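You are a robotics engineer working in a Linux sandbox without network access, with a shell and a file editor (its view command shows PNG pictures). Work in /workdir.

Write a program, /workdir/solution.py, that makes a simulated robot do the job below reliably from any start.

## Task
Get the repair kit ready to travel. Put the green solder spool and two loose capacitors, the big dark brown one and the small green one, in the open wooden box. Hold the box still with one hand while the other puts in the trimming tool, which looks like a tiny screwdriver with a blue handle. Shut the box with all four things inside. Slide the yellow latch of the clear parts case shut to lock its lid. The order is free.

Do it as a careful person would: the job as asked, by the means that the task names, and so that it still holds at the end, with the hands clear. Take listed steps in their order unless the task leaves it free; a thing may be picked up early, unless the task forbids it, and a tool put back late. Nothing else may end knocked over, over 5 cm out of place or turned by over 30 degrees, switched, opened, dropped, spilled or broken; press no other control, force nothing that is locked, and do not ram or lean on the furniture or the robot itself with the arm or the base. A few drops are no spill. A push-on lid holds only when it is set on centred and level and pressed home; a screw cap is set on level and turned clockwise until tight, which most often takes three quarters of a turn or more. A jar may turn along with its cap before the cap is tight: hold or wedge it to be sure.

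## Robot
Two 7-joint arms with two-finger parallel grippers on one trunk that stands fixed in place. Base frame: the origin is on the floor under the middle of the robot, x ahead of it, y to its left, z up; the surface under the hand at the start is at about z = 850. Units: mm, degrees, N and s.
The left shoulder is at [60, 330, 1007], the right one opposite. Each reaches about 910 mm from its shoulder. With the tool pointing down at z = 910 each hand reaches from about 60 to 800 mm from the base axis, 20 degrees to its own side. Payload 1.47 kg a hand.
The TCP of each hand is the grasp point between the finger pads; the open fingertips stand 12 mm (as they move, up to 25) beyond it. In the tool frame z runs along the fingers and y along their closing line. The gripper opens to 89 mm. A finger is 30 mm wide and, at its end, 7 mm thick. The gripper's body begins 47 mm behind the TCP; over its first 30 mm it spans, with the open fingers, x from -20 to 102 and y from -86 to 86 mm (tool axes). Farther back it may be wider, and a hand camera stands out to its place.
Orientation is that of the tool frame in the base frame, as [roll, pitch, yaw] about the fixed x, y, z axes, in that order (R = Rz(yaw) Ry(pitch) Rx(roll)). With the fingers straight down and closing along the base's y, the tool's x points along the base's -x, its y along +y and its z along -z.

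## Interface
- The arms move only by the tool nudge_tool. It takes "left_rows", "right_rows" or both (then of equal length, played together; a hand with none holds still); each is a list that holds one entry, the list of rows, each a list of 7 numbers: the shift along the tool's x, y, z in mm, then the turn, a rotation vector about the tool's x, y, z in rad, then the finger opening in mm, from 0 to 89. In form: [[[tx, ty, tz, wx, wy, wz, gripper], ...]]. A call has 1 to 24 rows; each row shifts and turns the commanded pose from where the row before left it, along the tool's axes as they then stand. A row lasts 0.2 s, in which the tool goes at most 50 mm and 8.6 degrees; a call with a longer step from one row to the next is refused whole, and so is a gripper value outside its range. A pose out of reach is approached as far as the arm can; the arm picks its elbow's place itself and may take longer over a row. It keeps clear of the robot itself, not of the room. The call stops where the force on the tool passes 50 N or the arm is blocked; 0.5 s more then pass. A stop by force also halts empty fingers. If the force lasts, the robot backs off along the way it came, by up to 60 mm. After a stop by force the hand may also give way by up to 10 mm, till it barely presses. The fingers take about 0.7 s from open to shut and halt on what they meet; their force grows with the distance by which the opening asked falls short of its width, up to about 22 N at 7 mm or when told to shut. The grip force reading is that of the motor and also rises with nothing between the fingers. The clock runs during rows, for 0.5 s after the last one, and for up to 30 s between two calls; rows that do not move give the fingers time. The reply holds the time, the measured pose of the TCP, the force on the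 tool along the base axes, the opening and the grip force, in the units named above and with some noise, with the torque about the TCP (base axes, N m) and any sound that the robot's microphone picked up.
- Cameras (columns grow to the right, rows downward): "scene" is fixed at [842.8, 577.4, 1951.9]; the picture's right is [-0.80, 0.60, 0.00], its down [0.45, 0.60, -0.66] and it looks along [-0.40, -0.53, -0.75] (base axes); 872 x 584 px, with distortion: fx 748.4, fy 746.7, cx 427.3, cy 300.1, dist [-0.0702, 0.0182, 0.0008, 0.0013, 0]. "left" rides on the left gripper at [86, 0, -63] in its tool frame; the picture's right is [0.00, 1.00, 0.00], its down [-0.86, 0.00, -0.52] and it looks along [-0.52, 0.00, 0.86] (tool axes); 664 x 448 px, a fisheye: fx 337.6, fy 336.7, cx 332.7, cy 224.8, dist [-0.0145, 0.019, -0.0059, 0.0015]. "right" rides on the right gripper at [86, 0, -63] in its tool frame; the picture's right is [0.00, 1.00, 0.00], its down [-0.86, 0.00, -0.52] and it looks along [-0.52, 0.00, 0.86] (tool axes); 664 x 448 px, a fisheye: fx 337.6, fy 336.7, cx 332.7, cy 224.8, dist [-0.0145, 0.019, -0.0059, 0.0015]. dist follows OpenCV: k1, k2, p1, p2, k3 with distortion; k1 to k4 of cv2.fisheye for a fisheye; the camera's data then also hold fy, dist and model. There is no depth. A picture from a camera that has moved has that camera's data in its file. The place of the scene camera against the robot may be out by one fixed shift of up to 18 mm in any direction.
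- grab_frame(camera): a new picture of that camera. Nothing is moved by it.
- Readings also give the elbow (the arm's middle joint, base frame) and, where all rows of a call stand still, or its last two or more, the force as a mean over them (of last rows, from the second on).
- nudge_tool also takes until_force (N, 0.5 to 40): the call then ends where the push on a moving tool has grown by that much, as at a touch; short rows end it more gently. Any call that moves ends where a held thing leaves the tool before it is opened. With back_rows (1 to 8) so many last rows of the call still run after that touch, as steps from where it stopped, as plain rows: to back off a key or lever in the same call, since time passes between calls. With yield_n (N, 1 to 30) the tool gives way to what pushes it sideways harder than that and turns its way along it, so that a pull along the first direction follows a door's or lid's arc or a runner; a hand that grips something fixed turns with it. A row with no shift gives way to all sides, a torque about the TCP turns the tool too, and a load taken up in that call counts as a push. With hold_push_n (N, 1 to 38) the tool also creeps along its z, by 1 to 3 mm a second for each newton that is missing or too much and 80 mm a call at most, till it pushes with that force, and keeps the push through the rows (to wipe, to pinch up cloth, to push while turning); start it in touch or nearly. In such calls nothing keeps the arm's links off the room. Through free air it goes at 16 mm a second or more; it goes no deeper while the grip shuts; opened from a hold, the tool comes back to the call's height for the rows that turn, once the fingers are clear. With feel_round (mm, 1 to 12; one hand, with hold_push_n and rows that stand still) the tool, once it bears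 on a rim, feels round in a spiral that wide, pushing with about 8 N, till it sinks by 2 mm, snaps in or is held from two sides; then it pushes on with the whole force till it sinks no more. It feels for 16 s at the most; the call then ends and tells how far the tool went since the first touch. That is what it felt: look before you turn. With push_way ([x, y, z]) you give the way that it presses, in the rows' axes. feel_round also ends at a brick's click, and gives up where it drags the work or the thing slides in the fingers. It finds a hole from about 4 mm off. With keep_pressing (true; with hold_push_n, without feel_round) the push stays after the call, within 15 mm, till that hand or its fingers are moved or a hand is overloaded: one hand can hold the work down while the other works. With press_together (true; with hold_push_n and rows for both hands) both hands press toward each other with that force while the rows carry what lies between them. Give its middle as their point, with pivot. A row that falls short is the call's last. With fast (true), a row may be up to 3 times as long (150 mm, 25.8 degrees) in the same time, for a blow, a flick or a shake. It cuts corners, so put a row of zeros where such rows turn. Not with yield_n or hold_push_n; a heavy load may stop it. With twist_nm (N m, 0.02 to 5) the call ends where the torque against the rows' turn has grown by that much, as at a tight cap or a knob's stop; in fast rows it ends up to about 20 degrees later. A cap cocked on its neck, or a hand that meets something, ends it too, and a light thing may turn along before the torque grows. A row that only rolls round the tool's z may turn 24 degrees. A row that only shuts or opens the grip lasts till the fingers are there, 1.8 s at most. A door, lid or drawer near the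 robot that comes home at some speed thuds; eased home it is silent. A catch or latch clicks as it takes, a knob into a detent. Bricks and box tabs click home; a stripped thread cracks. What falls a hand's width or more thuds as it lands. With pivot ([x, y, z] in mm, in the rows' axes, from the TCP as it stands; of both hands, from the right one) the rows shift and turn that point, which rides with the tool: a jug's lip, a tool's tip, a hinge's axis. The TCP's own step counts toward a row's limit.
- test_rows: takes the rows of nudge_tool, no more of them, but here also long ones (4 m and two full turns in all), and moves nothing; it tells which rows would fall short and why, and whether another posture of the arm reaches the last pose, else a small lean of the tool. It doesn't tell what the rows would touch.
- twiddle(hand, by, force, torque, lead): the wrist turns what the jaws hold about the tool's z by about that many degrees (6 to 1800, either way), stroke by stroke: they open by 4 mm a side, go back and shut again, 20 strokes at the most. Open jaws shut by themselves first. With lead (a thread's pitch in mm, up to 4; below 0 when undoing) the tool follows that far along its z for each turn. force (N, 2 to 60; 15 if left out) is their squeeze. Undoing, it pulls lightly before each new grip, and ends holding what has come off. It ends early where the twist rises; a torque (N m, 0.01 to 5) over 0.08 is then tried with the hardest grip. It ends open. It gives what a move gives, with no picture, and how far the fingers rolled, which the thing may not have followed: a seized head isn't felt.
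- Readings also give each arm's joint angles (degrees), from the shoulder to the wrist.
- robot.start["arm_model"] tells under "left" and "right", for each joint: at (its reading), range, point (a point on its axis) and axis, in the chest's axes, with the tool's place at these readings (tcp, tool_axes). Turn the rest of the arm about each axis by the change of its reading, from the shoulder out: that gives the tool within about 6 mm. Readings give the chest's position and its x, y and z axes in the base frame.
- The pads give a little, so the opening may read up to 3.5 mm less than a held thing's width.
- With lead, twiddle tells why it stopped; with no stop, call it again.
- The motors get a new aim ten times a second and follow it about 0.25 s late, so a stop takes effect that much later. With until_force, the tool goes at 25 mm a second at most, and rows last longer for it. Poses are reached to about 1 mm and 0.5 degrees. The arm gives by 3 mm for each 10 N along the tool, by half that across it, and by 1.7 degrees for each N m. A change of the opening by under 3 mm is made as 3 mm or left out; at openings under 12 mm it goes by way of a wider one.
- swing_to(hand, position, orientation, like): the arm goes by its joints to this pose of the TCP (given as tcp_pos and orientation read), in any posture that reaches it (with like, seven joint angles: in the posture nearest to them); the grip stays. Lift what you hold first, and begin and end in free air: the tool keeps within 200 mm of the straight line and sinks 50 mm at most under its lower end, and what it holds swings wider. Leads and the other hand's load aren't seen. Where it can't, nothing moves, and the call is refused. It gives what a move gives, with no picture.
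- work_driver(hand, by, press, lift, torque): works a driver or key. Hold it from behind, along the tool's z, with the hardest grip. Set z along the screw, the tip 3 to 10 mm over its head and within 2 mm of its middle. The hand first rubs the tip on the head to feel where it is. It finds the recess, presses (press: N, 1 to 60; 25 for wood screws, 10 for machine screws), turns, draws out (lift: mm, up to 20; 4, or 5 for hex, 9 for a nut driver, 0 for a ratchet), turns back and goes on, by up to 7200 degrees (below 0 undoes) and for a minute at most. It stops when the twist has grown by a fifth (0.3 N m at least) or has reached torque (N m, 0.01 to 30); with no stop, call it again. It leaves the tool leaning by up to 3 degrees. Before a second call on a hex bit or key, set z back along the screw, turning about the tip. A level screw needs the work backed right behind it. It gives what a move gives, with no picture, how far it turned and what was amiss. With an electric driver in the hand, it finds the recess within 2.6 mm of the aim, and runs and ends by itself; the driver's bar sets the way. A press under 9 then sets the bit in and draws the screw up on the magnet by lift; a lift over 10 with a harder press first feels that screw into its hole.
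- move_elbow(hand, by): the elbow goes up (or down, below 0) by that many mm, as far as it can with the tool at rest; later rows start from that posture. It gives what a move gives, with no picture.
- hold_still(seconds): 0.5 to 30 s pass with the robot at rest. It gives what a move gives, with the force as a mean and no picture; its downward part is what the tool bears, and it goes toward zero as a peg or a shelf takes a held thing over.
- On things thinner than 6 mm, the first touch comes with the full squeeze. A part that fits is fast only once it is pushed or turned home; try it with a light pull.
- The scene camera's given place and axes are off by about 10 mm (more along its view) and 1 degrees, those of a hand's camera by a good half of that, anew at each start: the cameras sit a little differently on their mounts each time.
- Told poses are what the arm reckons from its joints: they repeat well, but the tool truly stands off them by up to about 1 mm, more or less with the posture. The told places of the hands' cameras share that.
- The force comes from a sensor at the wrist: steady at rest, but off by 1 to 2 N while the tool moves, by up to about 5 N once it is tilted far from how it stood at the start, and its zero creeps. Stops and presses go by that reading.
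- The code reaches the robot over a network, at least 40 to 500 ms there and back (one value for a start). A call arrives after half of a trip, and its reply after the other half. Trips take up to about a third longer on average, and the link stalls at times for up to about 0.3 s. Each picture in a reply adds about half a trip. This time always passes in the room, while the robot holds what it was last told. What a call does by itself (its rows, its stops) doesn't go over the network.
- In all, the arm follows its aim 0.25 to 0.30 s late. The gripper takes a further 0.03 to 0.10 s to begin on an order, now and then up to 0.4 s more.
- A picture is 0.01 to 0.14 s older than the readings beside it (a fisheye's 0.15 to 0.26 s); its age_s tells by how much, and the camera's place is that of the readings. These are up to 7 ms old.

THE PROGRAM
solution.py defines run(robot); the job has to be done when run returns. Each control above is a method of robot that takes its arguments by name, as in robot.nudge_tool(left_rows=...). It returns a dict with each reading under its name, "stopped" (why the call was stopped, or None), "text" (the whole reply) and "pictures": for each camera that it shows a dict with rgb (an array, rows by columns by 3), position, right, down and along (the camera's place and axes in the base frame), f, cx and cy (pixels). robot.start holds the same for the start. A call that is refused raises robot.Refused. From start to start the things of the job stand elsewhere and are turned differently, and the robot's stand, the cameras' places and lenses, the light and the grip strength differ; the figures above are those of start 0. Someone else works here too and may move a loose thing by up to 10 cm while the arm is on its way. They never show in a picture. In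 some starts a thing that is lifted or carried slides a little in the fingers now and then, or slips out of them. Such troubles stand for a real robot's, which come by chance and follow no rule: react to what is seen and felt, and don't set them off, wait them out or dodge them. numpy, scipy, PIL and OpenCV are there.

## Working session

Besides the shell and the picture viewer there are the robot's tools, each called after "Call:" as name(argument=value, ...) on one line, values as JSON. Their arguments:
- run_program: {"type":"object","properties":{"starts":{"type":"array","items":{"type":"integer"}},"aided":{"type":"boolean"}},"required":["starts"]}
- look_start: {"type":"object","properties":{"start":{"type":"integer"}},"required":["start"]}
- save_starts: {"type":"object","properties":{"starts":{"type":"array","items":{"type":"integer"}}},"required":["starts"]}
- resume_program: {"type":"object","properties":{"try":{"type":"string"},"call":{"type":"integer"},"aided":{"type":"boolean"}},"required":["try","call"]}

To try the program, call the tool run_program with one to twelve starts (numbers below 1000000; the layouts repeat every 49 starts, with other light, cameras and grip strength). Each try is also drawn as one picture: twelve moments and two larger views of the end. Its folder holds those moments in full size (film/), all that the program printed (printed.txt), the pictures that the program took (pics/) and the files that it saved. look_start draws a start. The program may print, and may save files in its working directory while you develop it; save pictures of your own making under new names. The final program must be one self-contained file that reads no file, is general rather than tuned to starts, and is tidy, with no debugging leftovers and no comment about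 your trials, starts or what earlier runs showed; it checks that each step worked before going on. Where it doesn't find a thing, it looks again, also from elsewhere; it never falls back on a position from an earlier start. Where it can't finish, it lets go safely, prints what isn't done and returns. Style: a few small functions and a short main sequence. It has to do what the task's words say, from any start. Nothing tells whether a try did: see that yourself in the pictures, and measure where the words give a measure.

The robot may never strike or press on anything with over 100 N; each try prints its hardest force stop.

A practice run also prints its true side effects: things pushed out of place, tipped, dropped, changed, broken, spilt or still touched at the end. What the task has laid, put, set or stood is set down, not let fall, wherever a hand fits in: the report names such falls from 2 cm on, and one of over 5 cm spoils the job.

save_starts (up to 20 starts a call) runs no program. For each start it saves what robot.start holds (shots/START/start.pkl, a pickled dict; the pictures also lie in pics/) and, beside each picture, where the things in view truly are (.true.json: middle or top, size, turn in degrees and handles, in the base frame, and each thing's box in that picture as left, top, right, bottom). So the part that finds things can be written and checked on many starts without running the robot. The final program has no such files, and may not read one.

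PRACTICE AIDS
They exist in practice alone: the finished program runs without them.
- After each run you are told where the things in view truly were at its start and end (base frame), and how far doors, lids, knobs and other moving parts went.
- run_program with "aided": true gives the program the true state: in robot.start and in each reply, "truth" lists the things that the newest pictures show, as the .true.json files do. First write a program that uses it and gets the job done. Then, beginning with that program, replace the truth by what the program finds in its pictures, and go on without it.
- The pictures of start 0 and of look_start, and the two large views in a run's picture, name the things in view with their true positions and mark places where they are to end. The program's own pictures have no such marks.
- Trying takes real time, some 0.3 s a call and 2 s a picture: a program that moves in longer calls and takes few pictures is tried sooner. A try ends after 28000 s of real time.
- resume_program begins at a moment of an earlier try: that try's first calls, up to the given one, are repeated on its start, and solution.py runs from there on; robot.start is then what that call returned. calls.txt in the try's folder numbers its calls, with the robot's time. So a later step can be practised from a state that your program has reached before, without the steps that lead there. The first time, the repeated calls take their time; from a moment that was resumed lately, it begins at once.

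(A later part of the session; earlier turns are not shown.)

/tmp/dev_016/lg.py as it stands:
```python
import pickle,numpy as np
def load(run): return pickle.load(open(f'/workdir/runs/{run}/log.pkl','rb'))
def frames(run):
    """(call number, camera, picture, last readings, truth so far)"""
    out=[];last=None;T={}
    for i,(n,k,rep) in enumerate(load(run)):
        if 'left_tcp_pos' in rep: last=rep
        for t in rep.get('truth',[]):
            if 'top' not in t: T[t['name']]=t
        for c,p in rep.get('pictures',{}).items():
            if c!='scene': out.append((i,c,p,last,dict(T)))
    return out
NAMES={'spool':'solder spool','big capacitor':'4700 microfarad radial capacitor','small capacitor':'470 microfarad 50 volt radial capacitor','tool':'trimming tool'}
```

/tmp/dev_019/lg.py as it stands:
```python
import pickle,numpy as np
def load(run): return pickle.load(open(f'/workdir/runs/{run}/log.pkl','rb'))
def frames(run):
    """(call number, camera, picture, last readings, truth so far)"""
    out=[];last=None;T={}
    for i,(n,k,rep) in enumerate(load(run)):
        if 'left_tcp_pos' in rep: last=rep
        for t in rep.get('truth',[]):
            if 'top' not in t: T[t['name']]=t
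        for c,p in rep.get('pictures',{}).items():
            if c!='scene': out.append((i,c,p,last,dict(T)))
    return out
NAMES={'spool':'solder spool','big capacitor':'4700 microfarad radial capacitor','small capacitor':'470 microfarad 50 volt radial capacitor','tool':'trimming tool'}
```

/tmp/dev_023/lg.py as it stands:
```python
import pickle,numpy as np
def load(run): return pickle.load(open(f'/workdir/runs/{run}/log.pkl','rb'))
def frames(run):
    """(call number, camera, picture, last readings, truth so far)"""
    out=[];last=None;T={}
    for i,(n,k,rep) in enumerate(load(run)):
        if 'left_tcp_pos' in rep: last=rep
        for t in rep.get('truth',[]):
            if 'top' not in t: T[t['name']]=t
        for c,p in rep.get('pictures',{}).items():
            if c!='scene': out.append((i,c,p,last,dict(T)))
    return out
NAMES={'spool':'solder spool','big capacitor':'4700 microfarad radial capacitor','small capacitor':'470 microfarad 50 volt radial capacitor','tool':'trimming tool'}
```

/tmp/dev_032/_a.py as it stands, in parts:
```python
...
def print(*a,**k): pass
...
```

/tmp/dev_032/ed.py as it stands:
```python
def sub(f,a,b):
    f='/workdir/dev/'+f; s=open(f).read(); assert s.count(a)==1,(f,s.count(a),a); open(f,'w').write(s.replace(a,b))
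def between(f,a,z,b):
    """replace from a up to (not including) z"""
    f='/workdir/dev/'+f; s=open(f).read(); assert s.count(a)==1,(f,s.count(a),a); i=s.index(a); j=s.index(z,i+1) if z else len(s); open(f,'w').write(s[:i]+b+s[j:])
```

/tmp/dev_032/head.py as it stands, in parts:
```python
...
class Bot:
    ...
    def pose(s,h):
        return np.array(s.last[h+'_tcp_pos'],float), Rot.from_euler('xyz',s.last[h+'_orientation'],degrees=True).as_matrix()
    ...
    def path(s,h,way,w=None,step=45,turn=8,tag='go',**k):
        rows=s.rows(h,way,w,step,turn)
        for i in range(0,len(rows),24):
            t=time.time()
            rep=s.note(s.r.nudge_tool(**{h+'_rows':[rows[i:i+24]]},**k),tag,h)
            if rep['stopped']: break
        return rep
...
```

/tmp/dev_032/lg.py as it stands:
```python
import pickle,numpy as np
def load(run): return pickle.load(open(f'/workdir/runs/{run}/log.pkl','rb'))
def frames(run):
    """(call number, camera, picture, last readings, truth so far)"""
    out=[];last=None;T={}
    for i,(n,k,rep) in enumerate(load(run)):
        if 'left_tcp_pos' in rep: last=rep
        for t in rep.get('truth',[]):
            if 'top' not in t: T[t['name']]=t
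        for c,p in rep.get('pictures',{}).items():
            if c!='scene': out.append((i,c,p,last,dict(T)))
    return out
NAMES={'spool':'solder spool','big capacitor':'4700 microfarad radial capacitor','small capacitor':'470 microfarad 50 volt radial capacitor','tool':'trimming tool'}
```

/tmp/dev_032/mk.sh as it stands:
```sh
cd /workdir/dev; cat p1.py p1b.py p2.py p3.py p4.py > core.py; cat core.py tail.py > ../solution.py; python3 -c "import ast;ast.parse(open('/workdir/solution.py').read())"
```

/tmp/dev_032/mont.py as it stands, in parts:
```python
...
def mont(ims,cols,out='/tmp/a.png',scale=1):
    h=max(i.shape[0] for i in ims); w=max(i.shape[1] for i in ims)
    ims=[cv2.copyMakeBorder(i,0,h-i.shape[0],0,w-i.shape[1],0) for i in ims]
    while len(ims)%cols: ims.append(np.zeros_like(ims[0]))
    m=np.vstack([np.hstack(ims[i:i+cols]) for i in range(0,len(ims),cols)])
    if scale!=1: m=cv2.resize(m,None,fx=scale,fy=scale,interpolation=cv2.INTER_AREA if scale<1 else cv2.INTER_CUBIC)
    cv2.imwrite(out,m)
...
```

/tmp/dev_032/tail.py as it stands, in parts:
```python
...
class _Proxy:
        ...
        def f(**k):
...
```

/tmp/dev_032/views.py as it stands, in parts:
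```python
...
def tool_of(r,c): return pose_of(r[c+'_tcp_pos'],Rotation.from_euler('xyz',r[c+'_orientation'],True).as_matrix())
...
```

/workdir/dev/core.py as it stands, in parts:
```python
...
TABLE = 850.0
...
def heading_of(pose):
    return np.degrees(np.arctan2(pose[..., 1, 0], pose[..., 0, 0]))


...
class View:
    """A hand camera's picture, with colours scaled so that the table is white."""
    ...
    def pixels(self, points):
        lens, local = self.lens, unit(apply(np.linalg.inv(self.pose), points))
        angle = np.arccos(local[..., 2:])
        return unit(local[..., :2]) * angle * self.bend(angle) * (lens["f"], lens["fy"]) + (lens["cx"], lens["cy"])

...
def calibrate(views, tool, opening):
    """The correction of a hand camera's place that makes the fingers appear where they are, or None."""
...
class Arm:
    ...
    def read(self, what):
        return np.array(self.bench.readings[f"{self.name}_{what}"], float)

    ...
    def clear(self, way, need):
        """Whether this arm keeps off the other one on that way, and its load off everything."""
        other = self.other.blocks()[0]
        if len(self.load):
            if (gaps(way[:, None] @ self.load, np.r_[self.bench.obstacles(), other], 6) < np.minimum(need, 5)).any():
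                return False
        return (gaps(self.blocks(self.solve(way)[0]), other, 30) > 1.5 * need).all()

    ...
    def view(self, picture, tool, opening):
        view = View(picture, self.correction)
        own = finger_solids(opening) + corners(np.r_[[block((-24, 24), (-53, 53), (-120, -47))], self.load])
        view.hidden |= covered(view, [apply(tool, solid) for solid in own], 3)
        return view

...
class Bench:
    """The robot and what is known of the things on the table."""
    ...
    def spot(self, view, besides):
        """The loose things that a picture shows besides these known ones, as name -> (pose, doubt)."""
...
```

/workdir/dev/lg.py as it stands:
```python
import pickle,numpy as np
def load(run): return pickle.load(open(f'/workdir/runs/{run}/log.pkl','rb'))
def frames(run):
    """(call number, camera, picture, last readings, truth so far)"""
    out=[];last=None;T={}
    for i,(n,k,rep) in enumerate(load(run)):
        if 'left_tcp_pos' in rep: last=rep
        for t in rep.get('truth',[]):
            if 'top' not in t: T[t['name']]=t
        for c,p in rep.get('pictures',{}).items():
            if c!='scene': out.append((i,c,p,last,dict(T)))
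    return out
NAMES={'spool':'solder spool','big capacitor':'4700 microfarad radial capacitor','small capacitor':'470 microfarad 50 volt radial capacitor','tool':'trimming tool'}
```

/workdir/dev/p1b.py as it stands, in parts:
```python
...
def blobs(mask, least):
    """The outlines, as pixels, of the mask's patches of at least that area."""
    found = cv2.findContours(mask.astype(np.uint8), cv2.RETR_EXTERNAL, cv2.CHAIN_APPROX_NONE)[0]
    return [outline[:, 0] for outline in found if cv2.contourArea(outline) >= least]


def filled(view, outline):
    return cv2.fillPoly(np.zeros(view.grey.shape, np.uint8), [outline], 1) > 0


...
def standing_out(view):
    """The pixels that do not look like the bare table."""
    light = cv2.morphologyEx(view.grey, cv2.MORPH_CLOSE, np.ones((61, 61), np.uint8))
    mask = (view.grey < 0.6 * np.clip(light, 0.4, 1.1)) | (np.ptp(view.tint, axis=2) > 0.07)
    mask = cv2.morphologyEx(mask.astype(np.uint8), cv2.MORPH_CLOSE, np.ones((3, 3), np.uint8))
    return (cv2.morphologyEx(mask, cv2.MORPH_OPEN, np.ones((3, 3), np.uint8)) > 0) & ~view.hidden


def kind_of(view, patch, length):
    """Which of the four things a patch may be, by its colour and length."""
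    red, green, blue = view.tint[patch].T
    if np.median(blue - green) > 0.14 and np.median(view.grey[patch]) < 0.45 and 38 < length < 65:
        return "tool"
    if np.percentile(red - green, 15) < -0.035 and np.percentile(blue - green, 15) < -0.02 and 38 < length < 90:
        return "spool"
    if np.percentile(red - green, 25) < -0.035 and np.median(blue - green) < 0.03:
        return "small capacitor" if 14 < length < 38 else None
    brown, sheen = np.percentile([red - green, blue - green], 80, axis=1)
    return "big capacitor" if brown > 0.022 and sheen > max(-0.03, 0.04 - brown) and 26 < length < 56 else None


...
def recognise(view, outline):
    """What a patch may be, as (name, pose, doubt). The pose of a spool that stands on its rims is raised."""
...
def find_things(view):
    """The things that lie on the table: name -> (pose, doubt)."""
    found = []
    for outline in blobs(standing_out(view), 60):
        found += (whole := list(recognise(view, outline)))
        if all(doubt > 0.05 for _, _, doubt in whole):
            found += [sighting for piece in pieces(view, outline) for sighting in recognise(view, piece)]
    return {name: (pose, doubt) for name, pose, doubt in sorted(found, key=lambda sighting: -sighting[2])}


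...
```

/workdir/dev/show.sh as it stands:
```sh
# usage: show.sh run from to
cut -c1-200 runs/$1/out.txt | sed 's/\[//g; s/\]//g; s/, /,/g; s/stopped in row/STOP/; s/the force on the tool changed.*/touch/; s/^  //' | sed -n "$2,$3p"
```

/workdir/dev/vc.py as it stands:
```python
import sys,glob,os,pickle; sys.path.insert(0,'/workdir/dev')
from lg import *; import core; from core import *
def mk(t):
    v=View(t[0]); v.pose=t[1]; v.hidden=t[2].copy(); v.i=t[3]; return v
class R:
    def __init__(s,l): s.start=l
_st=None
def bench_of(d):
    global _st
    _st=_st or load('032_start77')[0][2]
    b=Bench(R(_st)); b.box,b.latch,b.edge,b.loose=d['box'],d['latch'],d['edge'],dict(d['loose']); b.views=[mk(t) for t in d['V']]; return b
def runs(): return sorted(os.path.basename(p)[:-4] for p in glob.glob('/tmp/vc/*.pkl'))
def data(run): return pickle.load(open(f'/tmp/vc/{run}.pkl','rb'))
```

```bash
cd /workdir; for r in 72 74 75 81; do echo "== $r"; sed -n '/RIM/,$p' runs/033_start$r/out.txt | grep -v '^  # .*\(survey\|travel\|look\|park\)' | grep -v 'moved by\|route' | cut -c1-170 | sed "s/\[//g; s/\]//g; s/, /,/g; s/stopped in row/STOP/; s/the force on the tool changed.*/touch/; s/ q .*[0-9] / /; s/,'box.*//" | head -24; done
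```

```text
== 72
  RIM 261. -53. 886.
pack: stood up
  # 137 252 free_hands l 214.2,-71.2,976.9 F 0.6,-0.6,2.2 w 70.4 
  survey 258 (0.96,665) {'spo': (296.0,-45.0,105),'big': (294.0,9.0,56)
  plan spool left True   0.  -0. -57. -11. -19.  20. None
  seen spool 297.6 -44.7 850.  113 off 1.4 0 doubt 0.052 
  # 167 311 pack>pick_up l 297.3,-45.1,911.7 F 0.1,-0.3,-0.6 w 58.4 
  # 168 313 pick_up>touch l 297.1,-44.8,873.5 F 0.2,-0.2,-0.4 w 58.4 
  # 169 315 pick_up>grip l 297.2,-44.7,873.9 F 0.2,-0.4,-0.1 w 43.3 
  # 170 316 pack>pick_up l 297.3,-45.1,925.2 F 0.2,-0.4,-0.2 w 0.0 (left hand): the held thing left the tool; the c
pack: the left hand did not get there (STOP 5 (left hand): the held thing left the tool; the commanded pose is now the measured one)
  # 171 317 free_hands>grip l 297.4,-45.2,925.1 F 0.6,-0.7,0.0 w 0.0 
  # 172 318 free_hands>grip l 297.3,-45.2,925.1 F 0.3,-0.5,-0.1 w 20.0 
  # 173 320 free_hands l 296.9,-44.3,974.9 F 0.3,-0.3,-0.3 w 20.0 
  survey 258 (0.91,1642) {'spo': (297.0,-44.0,107),'big': (294.0,9.0,57)
  plan spool right True   0.  -0. -57. -13. -19.  20. None
  seen spool 298.5 -42.4 850.  83 off 2.1 0 doubt 0.026 
  # 233 532 pack>pick_up r 299.0,-42.7,912.5 F 0.0,-0.1,0.7 w 58.0 
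  # 234 534 pick_up>touch r 298.4,-43.2,873.8 F 0.1,-0.2,0.7 w 58.0 
  # 235 536 pick_up>grip r 298.4,-42.9,874.1 F 0.0,0.0,0.5 w 43.5 
  # 236 538 pack>pick_up r 298.4,-42.8,937.6 F 0.0,-0.1,-0.6 w 43.5 
  # 240 544 put_in>put_in r 479.0,105.3,940.1 F 0.0,0.0,-0.6 w 43.5 
  # 241 547 put_in>touch r 479.0,105.5,884.4 F 0.3,-0.2,0.7 w 43.5 (right hand): touch
  down spool -13.2 -19.7  10.  -178
== 74
  RIM  288. -152.  886.
pack: stood up
  # 88 162 free_hands l 240.2,-147.2,977.4 F 0.4,-0.5,0.0 w 70.1 
  survey 210 (0.9,510) {'spo': (286.0,-147.0,175),'big': (251.0,86.0,75)
  seen spool  285.8 -151.2  872.  174 off 4.0 0 doubt 0.058 
  # 118 220 pack>lay_flat l 329.6,-155.2,970.9 F 0.1,-0.1,-0.3 w 19.5 
  # 119 224 lay_flat>touch l 329.8,-155.2,908.1 F -0.3,0.1,-0.1 w 19.5 
  # 120 226 lay_flat>touch l 294.6,-151.9,908.1 F 0.2,-0.1,0.2 w 19.5 
  # 121 227 pack>lay_flat l 294.6,-151.9,970.2 F 0.0,-0.2,-0.5 w 19.5 
  survey 210 (0.9,503) {'spo': (257.0,-152.0,171),'big': (251.0,85.0,76)
  seen spool  259. -148.  872. 173 off 4.9 2 doubt 0.057 
  # 149 284 pack>lay_flat l 303.4,-153.1,971.6 F 0.1,-0.2,0.0 w 20.5 
  # 150 288 lay_flat>touch l 303.8,-153.2,908.6 F 0.0,0.1,-0.2 w 20.5 
  # 151 290 lay_flat>touch l 268.3,-148.9,909.2 F 0.1,-0.1,-0.1 w 20.5 
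  # 152 291 pack>lay_flat l 268.3,-149.0,971.4 F 0.1,0.0,0.0 w 20.5 
  survey 210 (0.9,505) {'spo': (224.0,-146.0,105),'big': (251.0,85.0,75)
  plan spool left True   0.  -0. -57. -14. -20.  21. None
  seen spool  220.3 -156.9  872.  -94 off 24.9 -19 doubt 0.151 
pack: the spool is not where it was
  # 186 361 free_hands l 217.3,-200.6,1021.9 F -0.1,-0.5,-0.1 w 20.1 
  survey 210 (0.91,1370) {'spo': (233.0,-144.0,171),'big': (251.0,85.0,75)
pack: the spool is not where it was
  # 245 562 free_hands l 276.6,-150.7,1021.9 F -0.1,-0.4,0.1 w 19.5 
  survey 210 (0.91,506) {'spo': (234.0,-142.0,172),'sma': (235.0,-144.0,74),'big': (251.0,85.0,75)
== 75
  RIM 288. -94. 886.
pack: stood up
  # 87 170 free_hands l 241.6,-106.0,975.6 F 0.2,-0.3,0.4 w 70.4 
  survey 210 (0.96,470) {'big': (391.0,-159.0,146),'spo': (263.0,-99.0,69)
  plan spool left True   0.   0. -57. -14.  19.  20. None
  seen spool  261.7 -100.1  850.  131 off 1.1 0 doubt 0.025 
  # 117 232 pack>pick_up l 261.0,-100.6,912.4 F -0.3,0.1,-0.1 w 58.0 
  # 118 234 pick_up>touch l 261.1,-100.6,873.4 F -0.5,-0.1,0.0 w 58.0 
  # 119 236 pick_up>grip l 261.2,-100.3,874.1 F -0.3,0.3,0.1 w 43.2 
  # 120 237 pack>pick_up l 261.1,-100.1,937.0 F -0.6,0.0,-0.4 w 43.2 
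  # 124 245 put_in>put_in l 371.3,190.4,940.6 F -0.1,0.1,-0.9 w 43.2 
  # 125 248 put_in>touch l 371.2,189.9,885.0 F -0.6,-0.2,0.2 w 43.2 (left hand): touch
  down spool -14.1  19.   10.6 -179
  # 126 249 put_in>let_go l 371.3,189.9,885.6 F -0.5,0.0,-1.2 w 43.2 
  # 127 250 let_go>grip l 371.5,189.9,885.8 F -0.3,0.0,-0.2 w 50.4 
  # 128 252 put_in>put_in l 371.6,190.1,978.7 F -0.2,0.1,0.0 w 50.4 
  plan big capacitor left True   0.   0. -57. -10. -34.  22. None
  seen big capacitor  389.6 -158.   850.  146 off 1.8 1 doubt 0.06 
  # 135 262 pack>pick_up l 389.1,-159.0,914.6 F -0.5,0.3,0.7 w 32.4 
  # 136 265 pick_up>touch l 389.4,-158.2,875.4 F -0.6,0.0,0.2 w 32.4 
  # 137 266 pick_up>grip l 389.5,-158.2,875.3 F -0.6,0.0,0.2 w 17.6 
  # 138 267 pack>pick_up l 389.4,-157.4,938.6 F -0.8,-0.4,-0.1 w 17.6 
  # 142 274 put_in>put_in l 409.1,152.3,941.5 F -0.8,-0.1,-0.3 w 17.6 
  # 143 278 put_in>touch l 408.9,152.0,885.1 F -0.7,-0.1,0.6 w 17.6 (left hand): touch
== 81
  RIM 268.  38. 886.
pack: stood up
  # 91 189 free_hands l 221.0,51.3,975.8 F -1.0,-0.5,-0.3 w 70.4 
  survey 210 (0.9,688) {'big': (387.0,-255.0,36),'spo': (270.0,43.0,164)
  seen spool 269.6  41.6 872.  163 off 1.7 -1 doubt 0.057 
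  # 121 253 pack>lay_flat l 227.9,53.5,971.0 F -0.5,0.0,-0.3 w 19.6 
  # 122 257 lay_flat>touch l 227.9,53.8,908.4 F -0.3,-0.8,-0.3 w 19.6 
  # 123 259 lay_flat>touch l 262.1,43.8,908.4 F -0.2,-0.2,0.1 w 19.6 
  # 124 260 pack>lay_flat l 261.7,44.1,970.5 F 0.0,-0.5,-0.7 w 19.6 
  survey 208 (0.9,692) {'spo': (298.0,37.0,161),'big': (388.0,-255.0,36)
pack: neither hand can get there
  survey 208 (0.94,1502) {'spo': (295.0,33.0,162),'big': (387.0,-255.0,36)
  seen spool 293.7  31.5 872.  155 off 1.7 -7 doubt 0.081 
  # 203 541 pack>lay_flat r 253.4,50.8,971.1 F -0.2,1.1,0.0 w 19.6 
  # 204 544 lay_flat>touch r 254.2,50.5,908.8 F -0.1,0.2,0.4 w 19.6 
  # 205 546 lay_flat>touch r 285.4,35.2,908.9 F 0.1,0.8,-0.5 w 19.6 
  # 206 548 pack>lay_flat r 285.0,35.4,971.1 F -0.2,0.6,-0.5 w 19.6 
  survey 210 (0.9,696) {'spo': (325.0,23.0,27),'big': (388.0,-255.0,35)
  plan spool left True  28.   0. -49. -14.  19.  19. None
  seen spool 317.3  13.5 872.  145 off 25.3 88 doubt 0.137 
  seen spool 316.6  19.2 872.  146 off 5.7 1 doubt 0.099 
  # 242 622 pack>lay_flat l 280.3,43.8,970.9 F 0.4,-0.7,-1.2 w 19.6 
  # 243 625 lay_flat>touch l 280.6,44.0,908.9 F 0.2,-0.6,-1.0 w 19.6 
  # 244 628 lay_flat>touch l 309.9,25.3,909.0 F -0.2,-0.7,-1.1 w 19.2 
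```

```bash
cd /workdir/dev; cat > /tmp/t_rim.py <<'EOF'
import sys,re; sys.path.insert(0,'/workdir/dev')
from vc import *; from views import tool_of; from mont import mont
out=[]
for run in ('033_start74','033_start81','032_start77'):
    L=open(f'/workdir/runs/{run}/out.txt').read().split('\n'); lg=load(run); b=Bench(R(lg[0][2])); fr=[f for f in frames(run) if f[0]>0]
    for a in b.arms:
        sh=[(p,tool_of(r,c),r[c+'_width']) for i,c,p,r,T in fr if c==a.name][:3]
        a.correction=calibrate([View(s[0]) for s in sh],*sh[-1][1:])
    k=next(i for i,l in enumerate(L) if 'RIM' in l or 'held thing left' in l)
    F={i:(c,p,r) for i,c,p,r,T in fr}; pend=[]; xy=None
    for l in L[k:]:
        if 'grab_frame' in l:
            i=int(l.split()[1])
            if 'survey' in l: pend.append(i)
            elif 'look_again' in l or 'line_up' in l: pend.append(-i)
        m=re.search(r"'spo': \(([-\d.]+), ([-\d.]+)",l)
        if m or 'seen spool' in l or 'not where' in l:
            if m: xy=np.array([float(m[1]),float(m[2]),872])
            for i in pend:
                c,p,r=F[abs(i)]; a=b.arms[c=='right']; v=a.view(p,tool_of(r,c),r[c+'_width']); out.append((run,i<0,xy,(v.lens,v.pose,v.hidden,abs(i))))
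            pend=[]
        if 'seen big' in l or 'down spool' in l: pend=[]
        if 'down spool' in l: break
pickle.dump(out,open('/tmp/rim.pkl','wb')); print(len(out),sum(o[1] for o in out))
EOF
python3 /tmp/t_rim.py; cat > /tmp/t_rim2.py <<'EOF'
import sys; sys.path.insert(0,'/workdir/dev')
from vc import *; from mont import mont
O=pickle.load(open('/tmp/rim.pkl','rb')); ims=[]
for run,close,xy,t in [o for o in O if o[1]][:10]+[o for o in O if not o[1]][:200:9][:14]:
    v=mk(t); u=v.pixels(xy).astype(int); h=int(45*337/np.linalg.norm(v.pose[:3,3]-xy)); x,y=np.clip(u,(h,h),(664-h,448-h))
    im=v.lens['rgb'][...,::-1].copy(); m=standing_out(v); im2=im.copy(); cv2.drawContours(im2,cv2.findContours(m.astype(np.uint8),cv2.RETR_LIST,1)[0],-1,(0,0,255),1)
    q=cv2.resize(im2[y-h:y+h,x-h:x+h],(220,220),interpolation=cv2.INTER_CUBIC); cv2.putText(q,f'{run[-2:]} {v.i}',(3,14),0,0.5,(255,0,0),1); ims.append(q)
mont(ims,6)
EOF
python3 /tmp/t_rim2.py
```

```text
251 13
```

View /tmp/a.png

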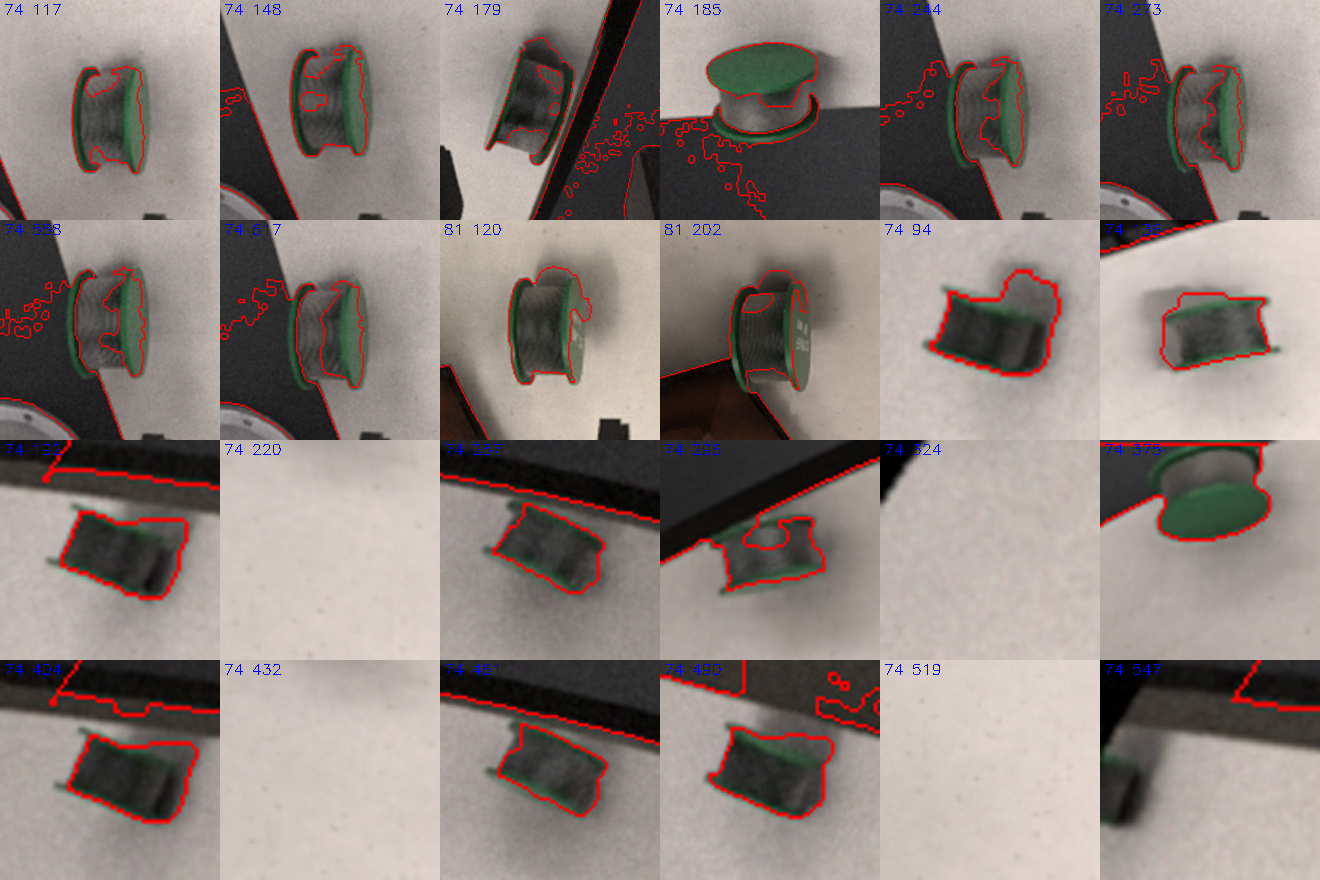

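```bash
cd /workdir/dev; python3 - <<'EOF'
from ed import sub
sub('p1b.py','''    if np.percentile(red - green, 15) < -0.035 and np.percentile(blue - green, 15) < -0.02 and 38 < length < 90:
        return "spool"
''','''    if spool_green(view.tint[patch]).mean() > 0.05 and 38 < length < 90:
        return "spool"
''')
sub('p1b.py','''def kind_of(view''','''def spool_green(tint):
    return (tint[..., 1] - tint[..., 0] > 0.05) & (tint[..., 1] - tint[..., 2] > 0.03)


def green_hulls(view):
    """Outlines round the green that lies close together, as the two rims of the spool do."""
    green, size = spool_green(view.tint) & ~view.hidden, int(7500 / (view.pose[2, 3] - TABLE))
    for outline in blobs(cv2.dilate(green.astype(np.uint8), np.ones((size, size))), 0):
        hull = cv2.convexHull(np.argwhere(green & filled(view, outline))[:, ::-1])
        yield from blobs(filled(view, hull), 300)


def kind_of(view''')
sub('p1b.py','''    found = []
    for outline in blobs(standing_out(view), 60):''','''    found = [(name, pose, doubt + 0.01) for hull in green_hulls(view)
             for name, pose, doubt in recognise(view, hull) if name == "spool"]
    for outline in blobs(standing_out(view), 60):''')
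EOF
sh mk.sh; cat > /tmp/t_rim3.py <<'EOF'
import sys; sys.path.insert(0,'/workdir/dev')
from vc import *
O=pickle.load(open('/tmp/rim.pkl','rb')); last=None; grp=[]
D={'033_start74':data('032_start74'),'033_start81':data('032_start81'),'032_start77':data('032_start77')}
def flush():
    if grp:
        S=[g for g in grp if g]
        S.sort(key=lambda g:g[1]); print('   survey %d/%d'%(len(S),len(grp)),[(*g[0][:3,3].round().astype(int).tolist(),round(heading_of(g[0]))%180,round(float(g[1]),3)) for g in S[:3]]); grp.clear()
for run,close,xy,t in O:
    if run!=sys.argv[1] and run!=sys.argv[-1]: continue
    if run[-2:]=='74' and t[3]>300: continue
    b=bench_of(dict(D[run],V=[])); v=mk(t); b.views=[v]; f=b.spot(v,())
    if 'small capacitor' in f: print('  small!',v.i,round(f['small capacitor'][1],3),round(np.linalg.norm(f['small capacitor'][0][:2,3]-xy[:2])),'spool' in f)
    if last is not None and (xy!=last).any(): flush()
    last=xy
    if close:
        flush(); g=f.get('spool'); print(run[-2:],v.i,'close',g and (*g[0][:3,3].round().astype(int).tolist(),round(heading_of(g[0]))%180,round(float(g[1]),3)))
    else: grp.append(f.get('spool'))
flush()
EOF
python3 /tmp/t_rim3.py 033_start74 032_start77 > /tmp/o1 & python3 /tmp/t_rim3.py 033_start81 > /tmp/o2; wait; cat /tmp/o1 /tmp/o2
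```

```text
   survey 4/6 [(286, -154, 872, 174, 0.067), (286, -148, 872, 175, 0.087), (285, -147, 872, 175, 0.097)]
74 117 close (285, -151, 872, 174, 0.059)
   survey 4/6 [(257, -152, 872, 171, 0.052), (259, -146, 872, 176, 0.068), (259, -147, 872, 174, 0.079)]
74 148 close (259, -148, 872, 175, 0.056)
   survey 3/6 [(225, -146, 850, 83, 0.139), (235, -143, 872, 168, 0.142), (224, -150, 850, 96, 0.179)]
74 179 close (223, -135, 850, 79, 0.136)
74 185 close (228, -141, 850, 84, 0.151)
   survey 10/16 [(234, -143, 872, 171, 0.073), (233, -143, 872, 174, 0.111), (233, -143, 872, 171, 0.135)]
74 244 close None
  small! 267 0.113 2 True
  small! 273 0.111 20 False
   survey 4/6 [(224, -146, 850, 84, 0.138), (223, -150, 850, 118, 0.18), (223, -144, 872, 81, 0.181)]
74 273 close None
   survey 5/7 [(233, -143, 872, 171, 0.074), (224, -146, 850, 84, 0.137), (233, -143, 872, 171, 0.143)]
   survey 14/16 [(399, -113, 850, 21, 0.054), (399, -115, 850, 31, 0.054), (397, -115, 872, 31, 0.057)]
77 172 close (398, -116, 872, 30, 0.037)
   survey 4/6 [(270, 43, 872, 164, 0.047), (270, 42, 872, 164, 0.052), (271, 47, 872, 164, 0.078)]
81 120 close (270, 42, 872, 163, 0.057)
   survey 4/6 [(295, 34, 872, 163, 0.056), (295, 34, 872, 162, 0.067), (297, 36, 872, 162, 0.092)]
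   survey 14/16 [(296, 38, 872, 162, 0.056), (295, 35, 872, 162, 0.064), (295, 33, 872, 162, 0.065)]
81 202 close (294, 32, 872, 155, 0.08)
   survey 4/6 [(320, 28, 872, 155, 0.067), (320, 26, 872, 156, 0.073), (320, 24, 872, 156, 0.122)]
81 235 close (318, 14, 872, 145, 0.137)
81 241 close (320, 24, 872, 155, 0.097)
   survey 6/12 [(342, 10, 872, 148, 0.038), (342, 10, 872, 148, 0.041), (342, 7, 872, 146, 0.06)]
   survey 3/6 [(343, 11, 872, 147, 0.041), (341, 8, 872, 148, 0.062), (339, 4, 872, 150, 0.114)]
  small! 389 0.128 12 False
   survey 15/22 [(342, 9, 872, 147, 0.038), (343, 10, 872, 147, 0.042), (341, 7, 872, 144, 0.064)]
   survey 4/6 [(343, 11, 872, 147, 0.045), (343, 10, 872, 147, 0.063), (339, 4, 872, 149, 0.11)]
   survey 3/6 [(342, 10, 872, 147, 0.036), (342, 8, 872, 147, 0.064), (340, 5, 872, 147, 0.109)]
```

```bash
cd /workdir/dev; wc -l p*.py; cat mk.sh mkfinal.sh; cat p1.py
```

```text
  234 p1.py
  227 p1b.py
  244 p2.py
  332 p3.py
  361 p4.py
    8 pics.py
 1406 total
cd /workdir/dev; cat p1.py p1b.py p2.py p3.py p4.py > core.py; cat core.py tail.py > ../solution.py; python3 -c "import ast;ast.parse(open('/workdir/solution.py').read())"
cd /workdir/dev; cat p1.py p1b.py p2.py p3.py p4.py | grep -v '#D$' > final.py
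python3 - <<'PY'
import ast,re,collections
s=open('/workdir/dev/final.py').read(); t=ast.parse(s)
print('lines',s.count('\n'),'long',[i+1 for i,l in enumerate(s.split('\n')) if len(l)>120])
names=collections.Counter(re.findall(r'[A-Za-z_]\w*',s))
defs=[n.name for n in ast.walk(t) if isinstance(n,(ast.FunctionDef,ast.ClassDef))]
defs+=[x.id for n in t.body if isinstance(n,ast.Assign) for tt in n.targets for x in ast.walk(tt) if isinstance(x,ast.Name)]
print('unused',[d for d in defs if names[d]<2])
for f in ast.walk(t):
    if isinstance(f,ast.FunctionDef):
        st={x.id for x in ast.walk(f) if isinstance(x,ast.Name) and isinstance(x.ctx,ast.Store)}|{a.arg for a in f.args.args}
        ld={x.id for x in ast.walk(f) if isinstance(x,ast.Name) and isinstance(x.ctx,ast.Load)}
        u=st-ld-{'_','self'}
        if u: print(f.name,u)
print([l for l in s.split('\n') if '#' in l and not l.startswith('# ---')])
print([l.strip() for l in s.split('\n') if 'print(' in l])
PY
cp final.py ../solution.py
"""Pack the repair kit: four things into the wooden box, its lid shut, the parts case latched.

Units are mm, degrees and N. Poses are 4 x 4 matrices. A "block" is a pose whose axes are scaled to
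the half sizes of a cuboid; everything that can collide is a stack of blocks.
"""
import collections
import contextlib
import copy
import itertools

import cv2
import numpy as np
from scipy.optimize import least_squares
from scipy.spatial import ConvexHull
from scipy.spatial.transform import Rotation

TABLE = 850.0
FLOOR, RIM = 10.0, 46.0
LID_OPEN = 105.0
HIGH = TABLE + 270
NOTHING = np.zeros((0, 4, 4))


class Trouble(Exception):
    """A step did not work."""


# ---------------------------------------------------------------- geometry

def shift(x=0.0, y=0.0, z=0.0):
    offset = np.stack(np.broadcast_arrays(x, y, z), -1)
    out = np.tile(np.eye(4), offset.shape[:-1] + (1, 1))
    out[..., :3, 3] = offset
    return out


def turn(x=0.0, y=0.0, z=0.0):
    vector = np.stack(np.broadcast_arrays(x, y, z), -1)
    out = np.tile(np.eye(4), vector.shape[:-1] + (1, 1))
    out[..., :3, :3] = Rotation.from_rotvec(vector, degrees=True).as_matrix()
    return out


def pose_of(position, axes):
    out = shift(*position)
    out[:3, :3] = Rotation.from_matrix(axes).as_matrix()
    return out


def block(*spans):
    return shift(*np.mean(spans, 1)) @ np.diag([*np.ptp(spans, axis=1) / 2, 1])


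def apply(pose, points):
    return points @ pose[:3, :3].T + pose[:3, 3]


def unit(vectors):
    return vectors / (np.linalg.norm(vectors, axis=-1, keepdims=True) + 1e-12)


def wrap(angle, period=360):
    return (angle + period / 2) % period - period / 2


def heading_of(pose):
    return np.degrees(np.arctan2(pose[..., 1, 0], pose[..., 0, 0]))


def distance(a, b):
    return np.linalg.norm((a - b)[..., :3, 3], axis=-1)


def between(start, end, step):
    """Poses on the straight line from start (left out) to end, which is turned nearly alike."""
    return np.linspace(start, end, 1 if np.allclose(start, end) else int(distance(start, end) / step) + 2)[1:]


def grid(*values):
    return np.stack(np.meshgrid(*values, indexing="ij"), -1).reshape(-1, len(values)).astype(float)


def ring(x, y, radius, count=16):
    angle = np.arange(count) * 2 * np.pi / count
    return np.c_[x + radius * np.cos(angle), y + radius * np.sin(angle)]


def prism(xs, section):
    return np.array([(x, y, z) for x in xs for y, z in section], float)


def corners(blocks):
    return [apply(b, grid(*[(-1, 1)] * 3)) for b in blocks]


def lowest(blocks):
    return (blocks[..., 2, 3] - abs(blocks[..., 2, :3]).sum(-1)).min(-1)


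def gaps(movers, fixed, far):
    """For each stack of moving blocks, its distance from the fixed blocks, up to far; below 0 if they overlap."""
    size, fixed_size = abs(movers[..., :3, :3]).sum(-1), abs(fixed[:, :3, :3]).sum(-1)
    low, high = (movers[..., :3, 3] - size).min((0, 1)), (movers[..., :3, 3] + size).max((0, 1))
    near = (abs(fixed[:, :3, 3] - (low + high) / 2) - fixed_size - (high - low) / 2 < far).all(1)
    fixed, fixed_size = fixed[near], fixed_size[near]
    apart = abs(movers[:, :, None, :3, 3] - fixed[:, :3, 3]) - size[:, :, None] - fixed_size
    stack, part, other = np.nonzero((apart < far).all(-1))
    a, b = movers[stack, part, :3], fixed[other, :3]
    u, v = unit(a[..., :3].swapaxes(1, 2)), unit(b[..., :3].swapaxes(1, 2))
    axes = unit(np.concatenate([u, v, np.cross(u[:, :, None], v[:, None]).reshape(-1, 9, 3) + 1e-6], 1))
    span = abs(axes @ np.concatenate([a[..., :3], b[..., :3]], 2)).sum(2)
    out = np.full(len(movers), float(far))
    np.minimum.at(out, stack, (abs(axes @ (a - b)[..., 3:])[..., 0] - span).max(1))
    return out


def fingertip(opening):
    """How far the fingertips stand beyond the TCP."""
    return 55 * np.sqrt(1 - ((opening - 18) / 110) ** 2) - 30.5


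def lid_pose(angle):
    return shift(-48, 0, RIM) @ turn(y=-np.asarray(angle))


# ---------------------------------------------------------------- seeing

class View:
    """A hand camera's picture, with colours scaled so that the table is white."""

    def __init__(self, picture, correction=np.eye(4)):
        axes = np.array([picture[name] for name in ("right", "down", "along")]).T
        self.pose = pose_of(picture["position"], axes) @ correction
        self.lens = picture
        rgb = cv2.GaussianBlur(picture["rgb"].astype(np.float32) + 2, (0, 0), 0.7)
        light = rgb.sum(2)
        pale = (light >= np.percentile(light, 70)) & (rgb.min(2) > 0.65 * rgb.max(2))
        self.rgb = rgb / np.median(rgb[pale], 0) if pale.any() else rgb / 255
        self.grey = self.rgb.mean(2)
        self.tint = self.rgb / (self.rgb.sum(2, keepdims=True) + 0.1)
        self.hidden = self.field(lambda pixels: np.hypot(*(pixels - (picture["cx"], picture["cy"])).T)) > 360
        self.hidden[[0, -1]] = self.hidden[:, [0, -1]] = True

    def field(self, function):
        """A smooth function of the pixels, as a picture."""
        height, width = self.grey.shape
        rows = np.arange(1.5, height, 4)
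        values = function(grid(rows, np.arange(1.5, width, 4))[:, ::-1])
        return cv2.resize(values.reshape(len(rows), -1), (width, height))

    def bend(self, angle):
        return 1 + angle ** 2 * np.polyval(self.lens["dist"][3::-1], angle ** 2)

    def rays(self, pixels):
        lens = self.lens
        flat = (np.asarray(pixels) - (lens["cx"], lens["cy"])) / (lens["f"], lens["fy"])
        angle = radius = np.linalg.norm(flat, axis=-1, keepdims=True)
        for _ in range(5):
            angle = radius / self.bend(angle)
        return np.concatenate([np.sin(angle) * unit(flat), np.cos(angle)], -1)

    def pixels(self, points):
        lens, local = self.lens, unit(apply(np.linalg.inv(self.pose), points))
        angle = np.arccos(local[..., 2:])
        return unit(local[..., :2]) * angle * self.bend(angle) * (lens["f"], lens["fy"]) + (lens["cx"], lens["cy"])

    def ground(self, pixels, height):
        """Where the pixels' rays come down to this height above the table."""
        way, eye = self.rays(pixels) @ self.pose[:3, :3].T, self.pose[:3, 3]
        return eye + way * (TABLE + height - eye[2]) / np.minimum(way[..., 2:], -0.05)


def outline_distance(solids, camera, rays):
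    """Signed distance, in about pixels, of camera rays from the outline of some convex solids."""
    distances = []
    for solid in solids:
        seen = unit(apply(np.linalg.inv(camera), solid))
        middle = unit(seen.mean(0))
        across = unit(np.cross(middle, (0.3, 0.9, 0.1)))
        flat = np.c_[seen @ across, seen @ np.cross(middle, across)] / (seen @ middle)[:, None]
        rim = seen[ConvexHull(flat, qhull_options="QJ").vertices]
        distances.append((rays @ unit(np.cross(np.roll(rim, -1, 0), rim)).T).max(1))
    return 337 * np.min(distances, 0)


def robust_fit(residuals, guess, scales):
    for scale in scales:
        guess = least_squares(residuals, guess, loss="cauchy", f_scale=scale, max_nfev=12).x
    return guess


def finger_solids(opening):
    def plate(ys, half, front, back, bevel):
        return np.array([(side * x, y, z) for side in (-1, 1) for y in ys for x, z in
                         ((half - bevel, front), (half, front - bevel), (half, back + bevel), (half - bevel, back))])
    pin = (11.2, -45.7)
    root = (20.7 - opening / 2, -77.2 - fingertip(opening))
    parts = [plate((0.3, 2.2), 14.6, -1, -38.1, 1.7), plate((2.2, 7.2), 15.7, 0, -40.6, 2),
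             grid((-8.1, 8.1), (5, 13.9), (-45, -11.6)),
             prism((-13.3, 13.3), np.r_[ring(*pin, 6), ring(*root, 6)]),
             prism((-9, 9), np.r_[ring(*pin, 5), ring(27.1, -60, 3.9)])]
    return [(part + (0, opening / 2, fingertip(opening) - 0.35)) * (1, side, 1) for part in parts for side in (1, -1)]


def finger_edges(views):
    """Rays along the edges of what stays dark in all these pictures: the open fingers."""
    grey = cv2.resize(np.max([view.grey for view in views], 0), None, fx=3, fy=3, interpolation=cv2.INTER_CUBIC)
    window = np.ones((19, 19), np.uint8)
    high, low = cv2.dilate(grey, window), cv2.erode(grey, window)
    dark = (grey < np.where(high - low > 0.25, (high + low) / 2, 0.35)).astype(np.uint8)
    dark = cv2.morphologyEx(dark, cv2.MORPH_OPEN, np.ones((7, 7), np.uint8))
    edge = (dark > cv2.erode(dark, np.ones((3, 3), np.uint8))) & (high - low > 0.3) & (low < 0.3)
    pixels = (np.argwhere(edge)[:, ::-1] + 0.5) / 3 - 0.5
    height, width = views[0].grey.shape
    wanted = (pixels[:, 1] > 0.45 * height) & (pixels[:, 1] < height - 4) & (abs(pixels[:, 0] / width - 0.5) < 0.41)
    return views[0].rays(pixels[wanted][::9])


def calibrate(views, tool, opening):
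    """The correction of a hand camera's place that makes the fingers appear where they are, or None."""
    rays, solids = finger_edges(views), finger_solids(opening)
    nominal = np.linalg.inv(tool) @ views[-1].pose

    def misfit(x):
        return outline_distance(solids, nominal @ shift(*x[:3]) @ turn(*x[3:6]), rays)

    def residuals(x):
        return np.r_[misfit(x) - x[6], x / (23, 23, 23, 2, 2, 2, 1)]

    tries = np.c_[grid(*[np.arange(-16, 17, 4)] * 3), np.zeros((729, 4))]
    x = max(tries, key=lambda x: np.exp(-misfit(x) ** 2 / 50).sum())
    x = robust_fit(residuals, x, (4, 1.5, 0.5))
    calibrate.n = (abs(misfit(x)) < 1).sum(), len(rays), x, rays, misfit(x) #D
    return shift(*x[:3]) @ turn(*x[3:6]) if (abs(misfit(x)) < 1).sum() > 150 else None
```

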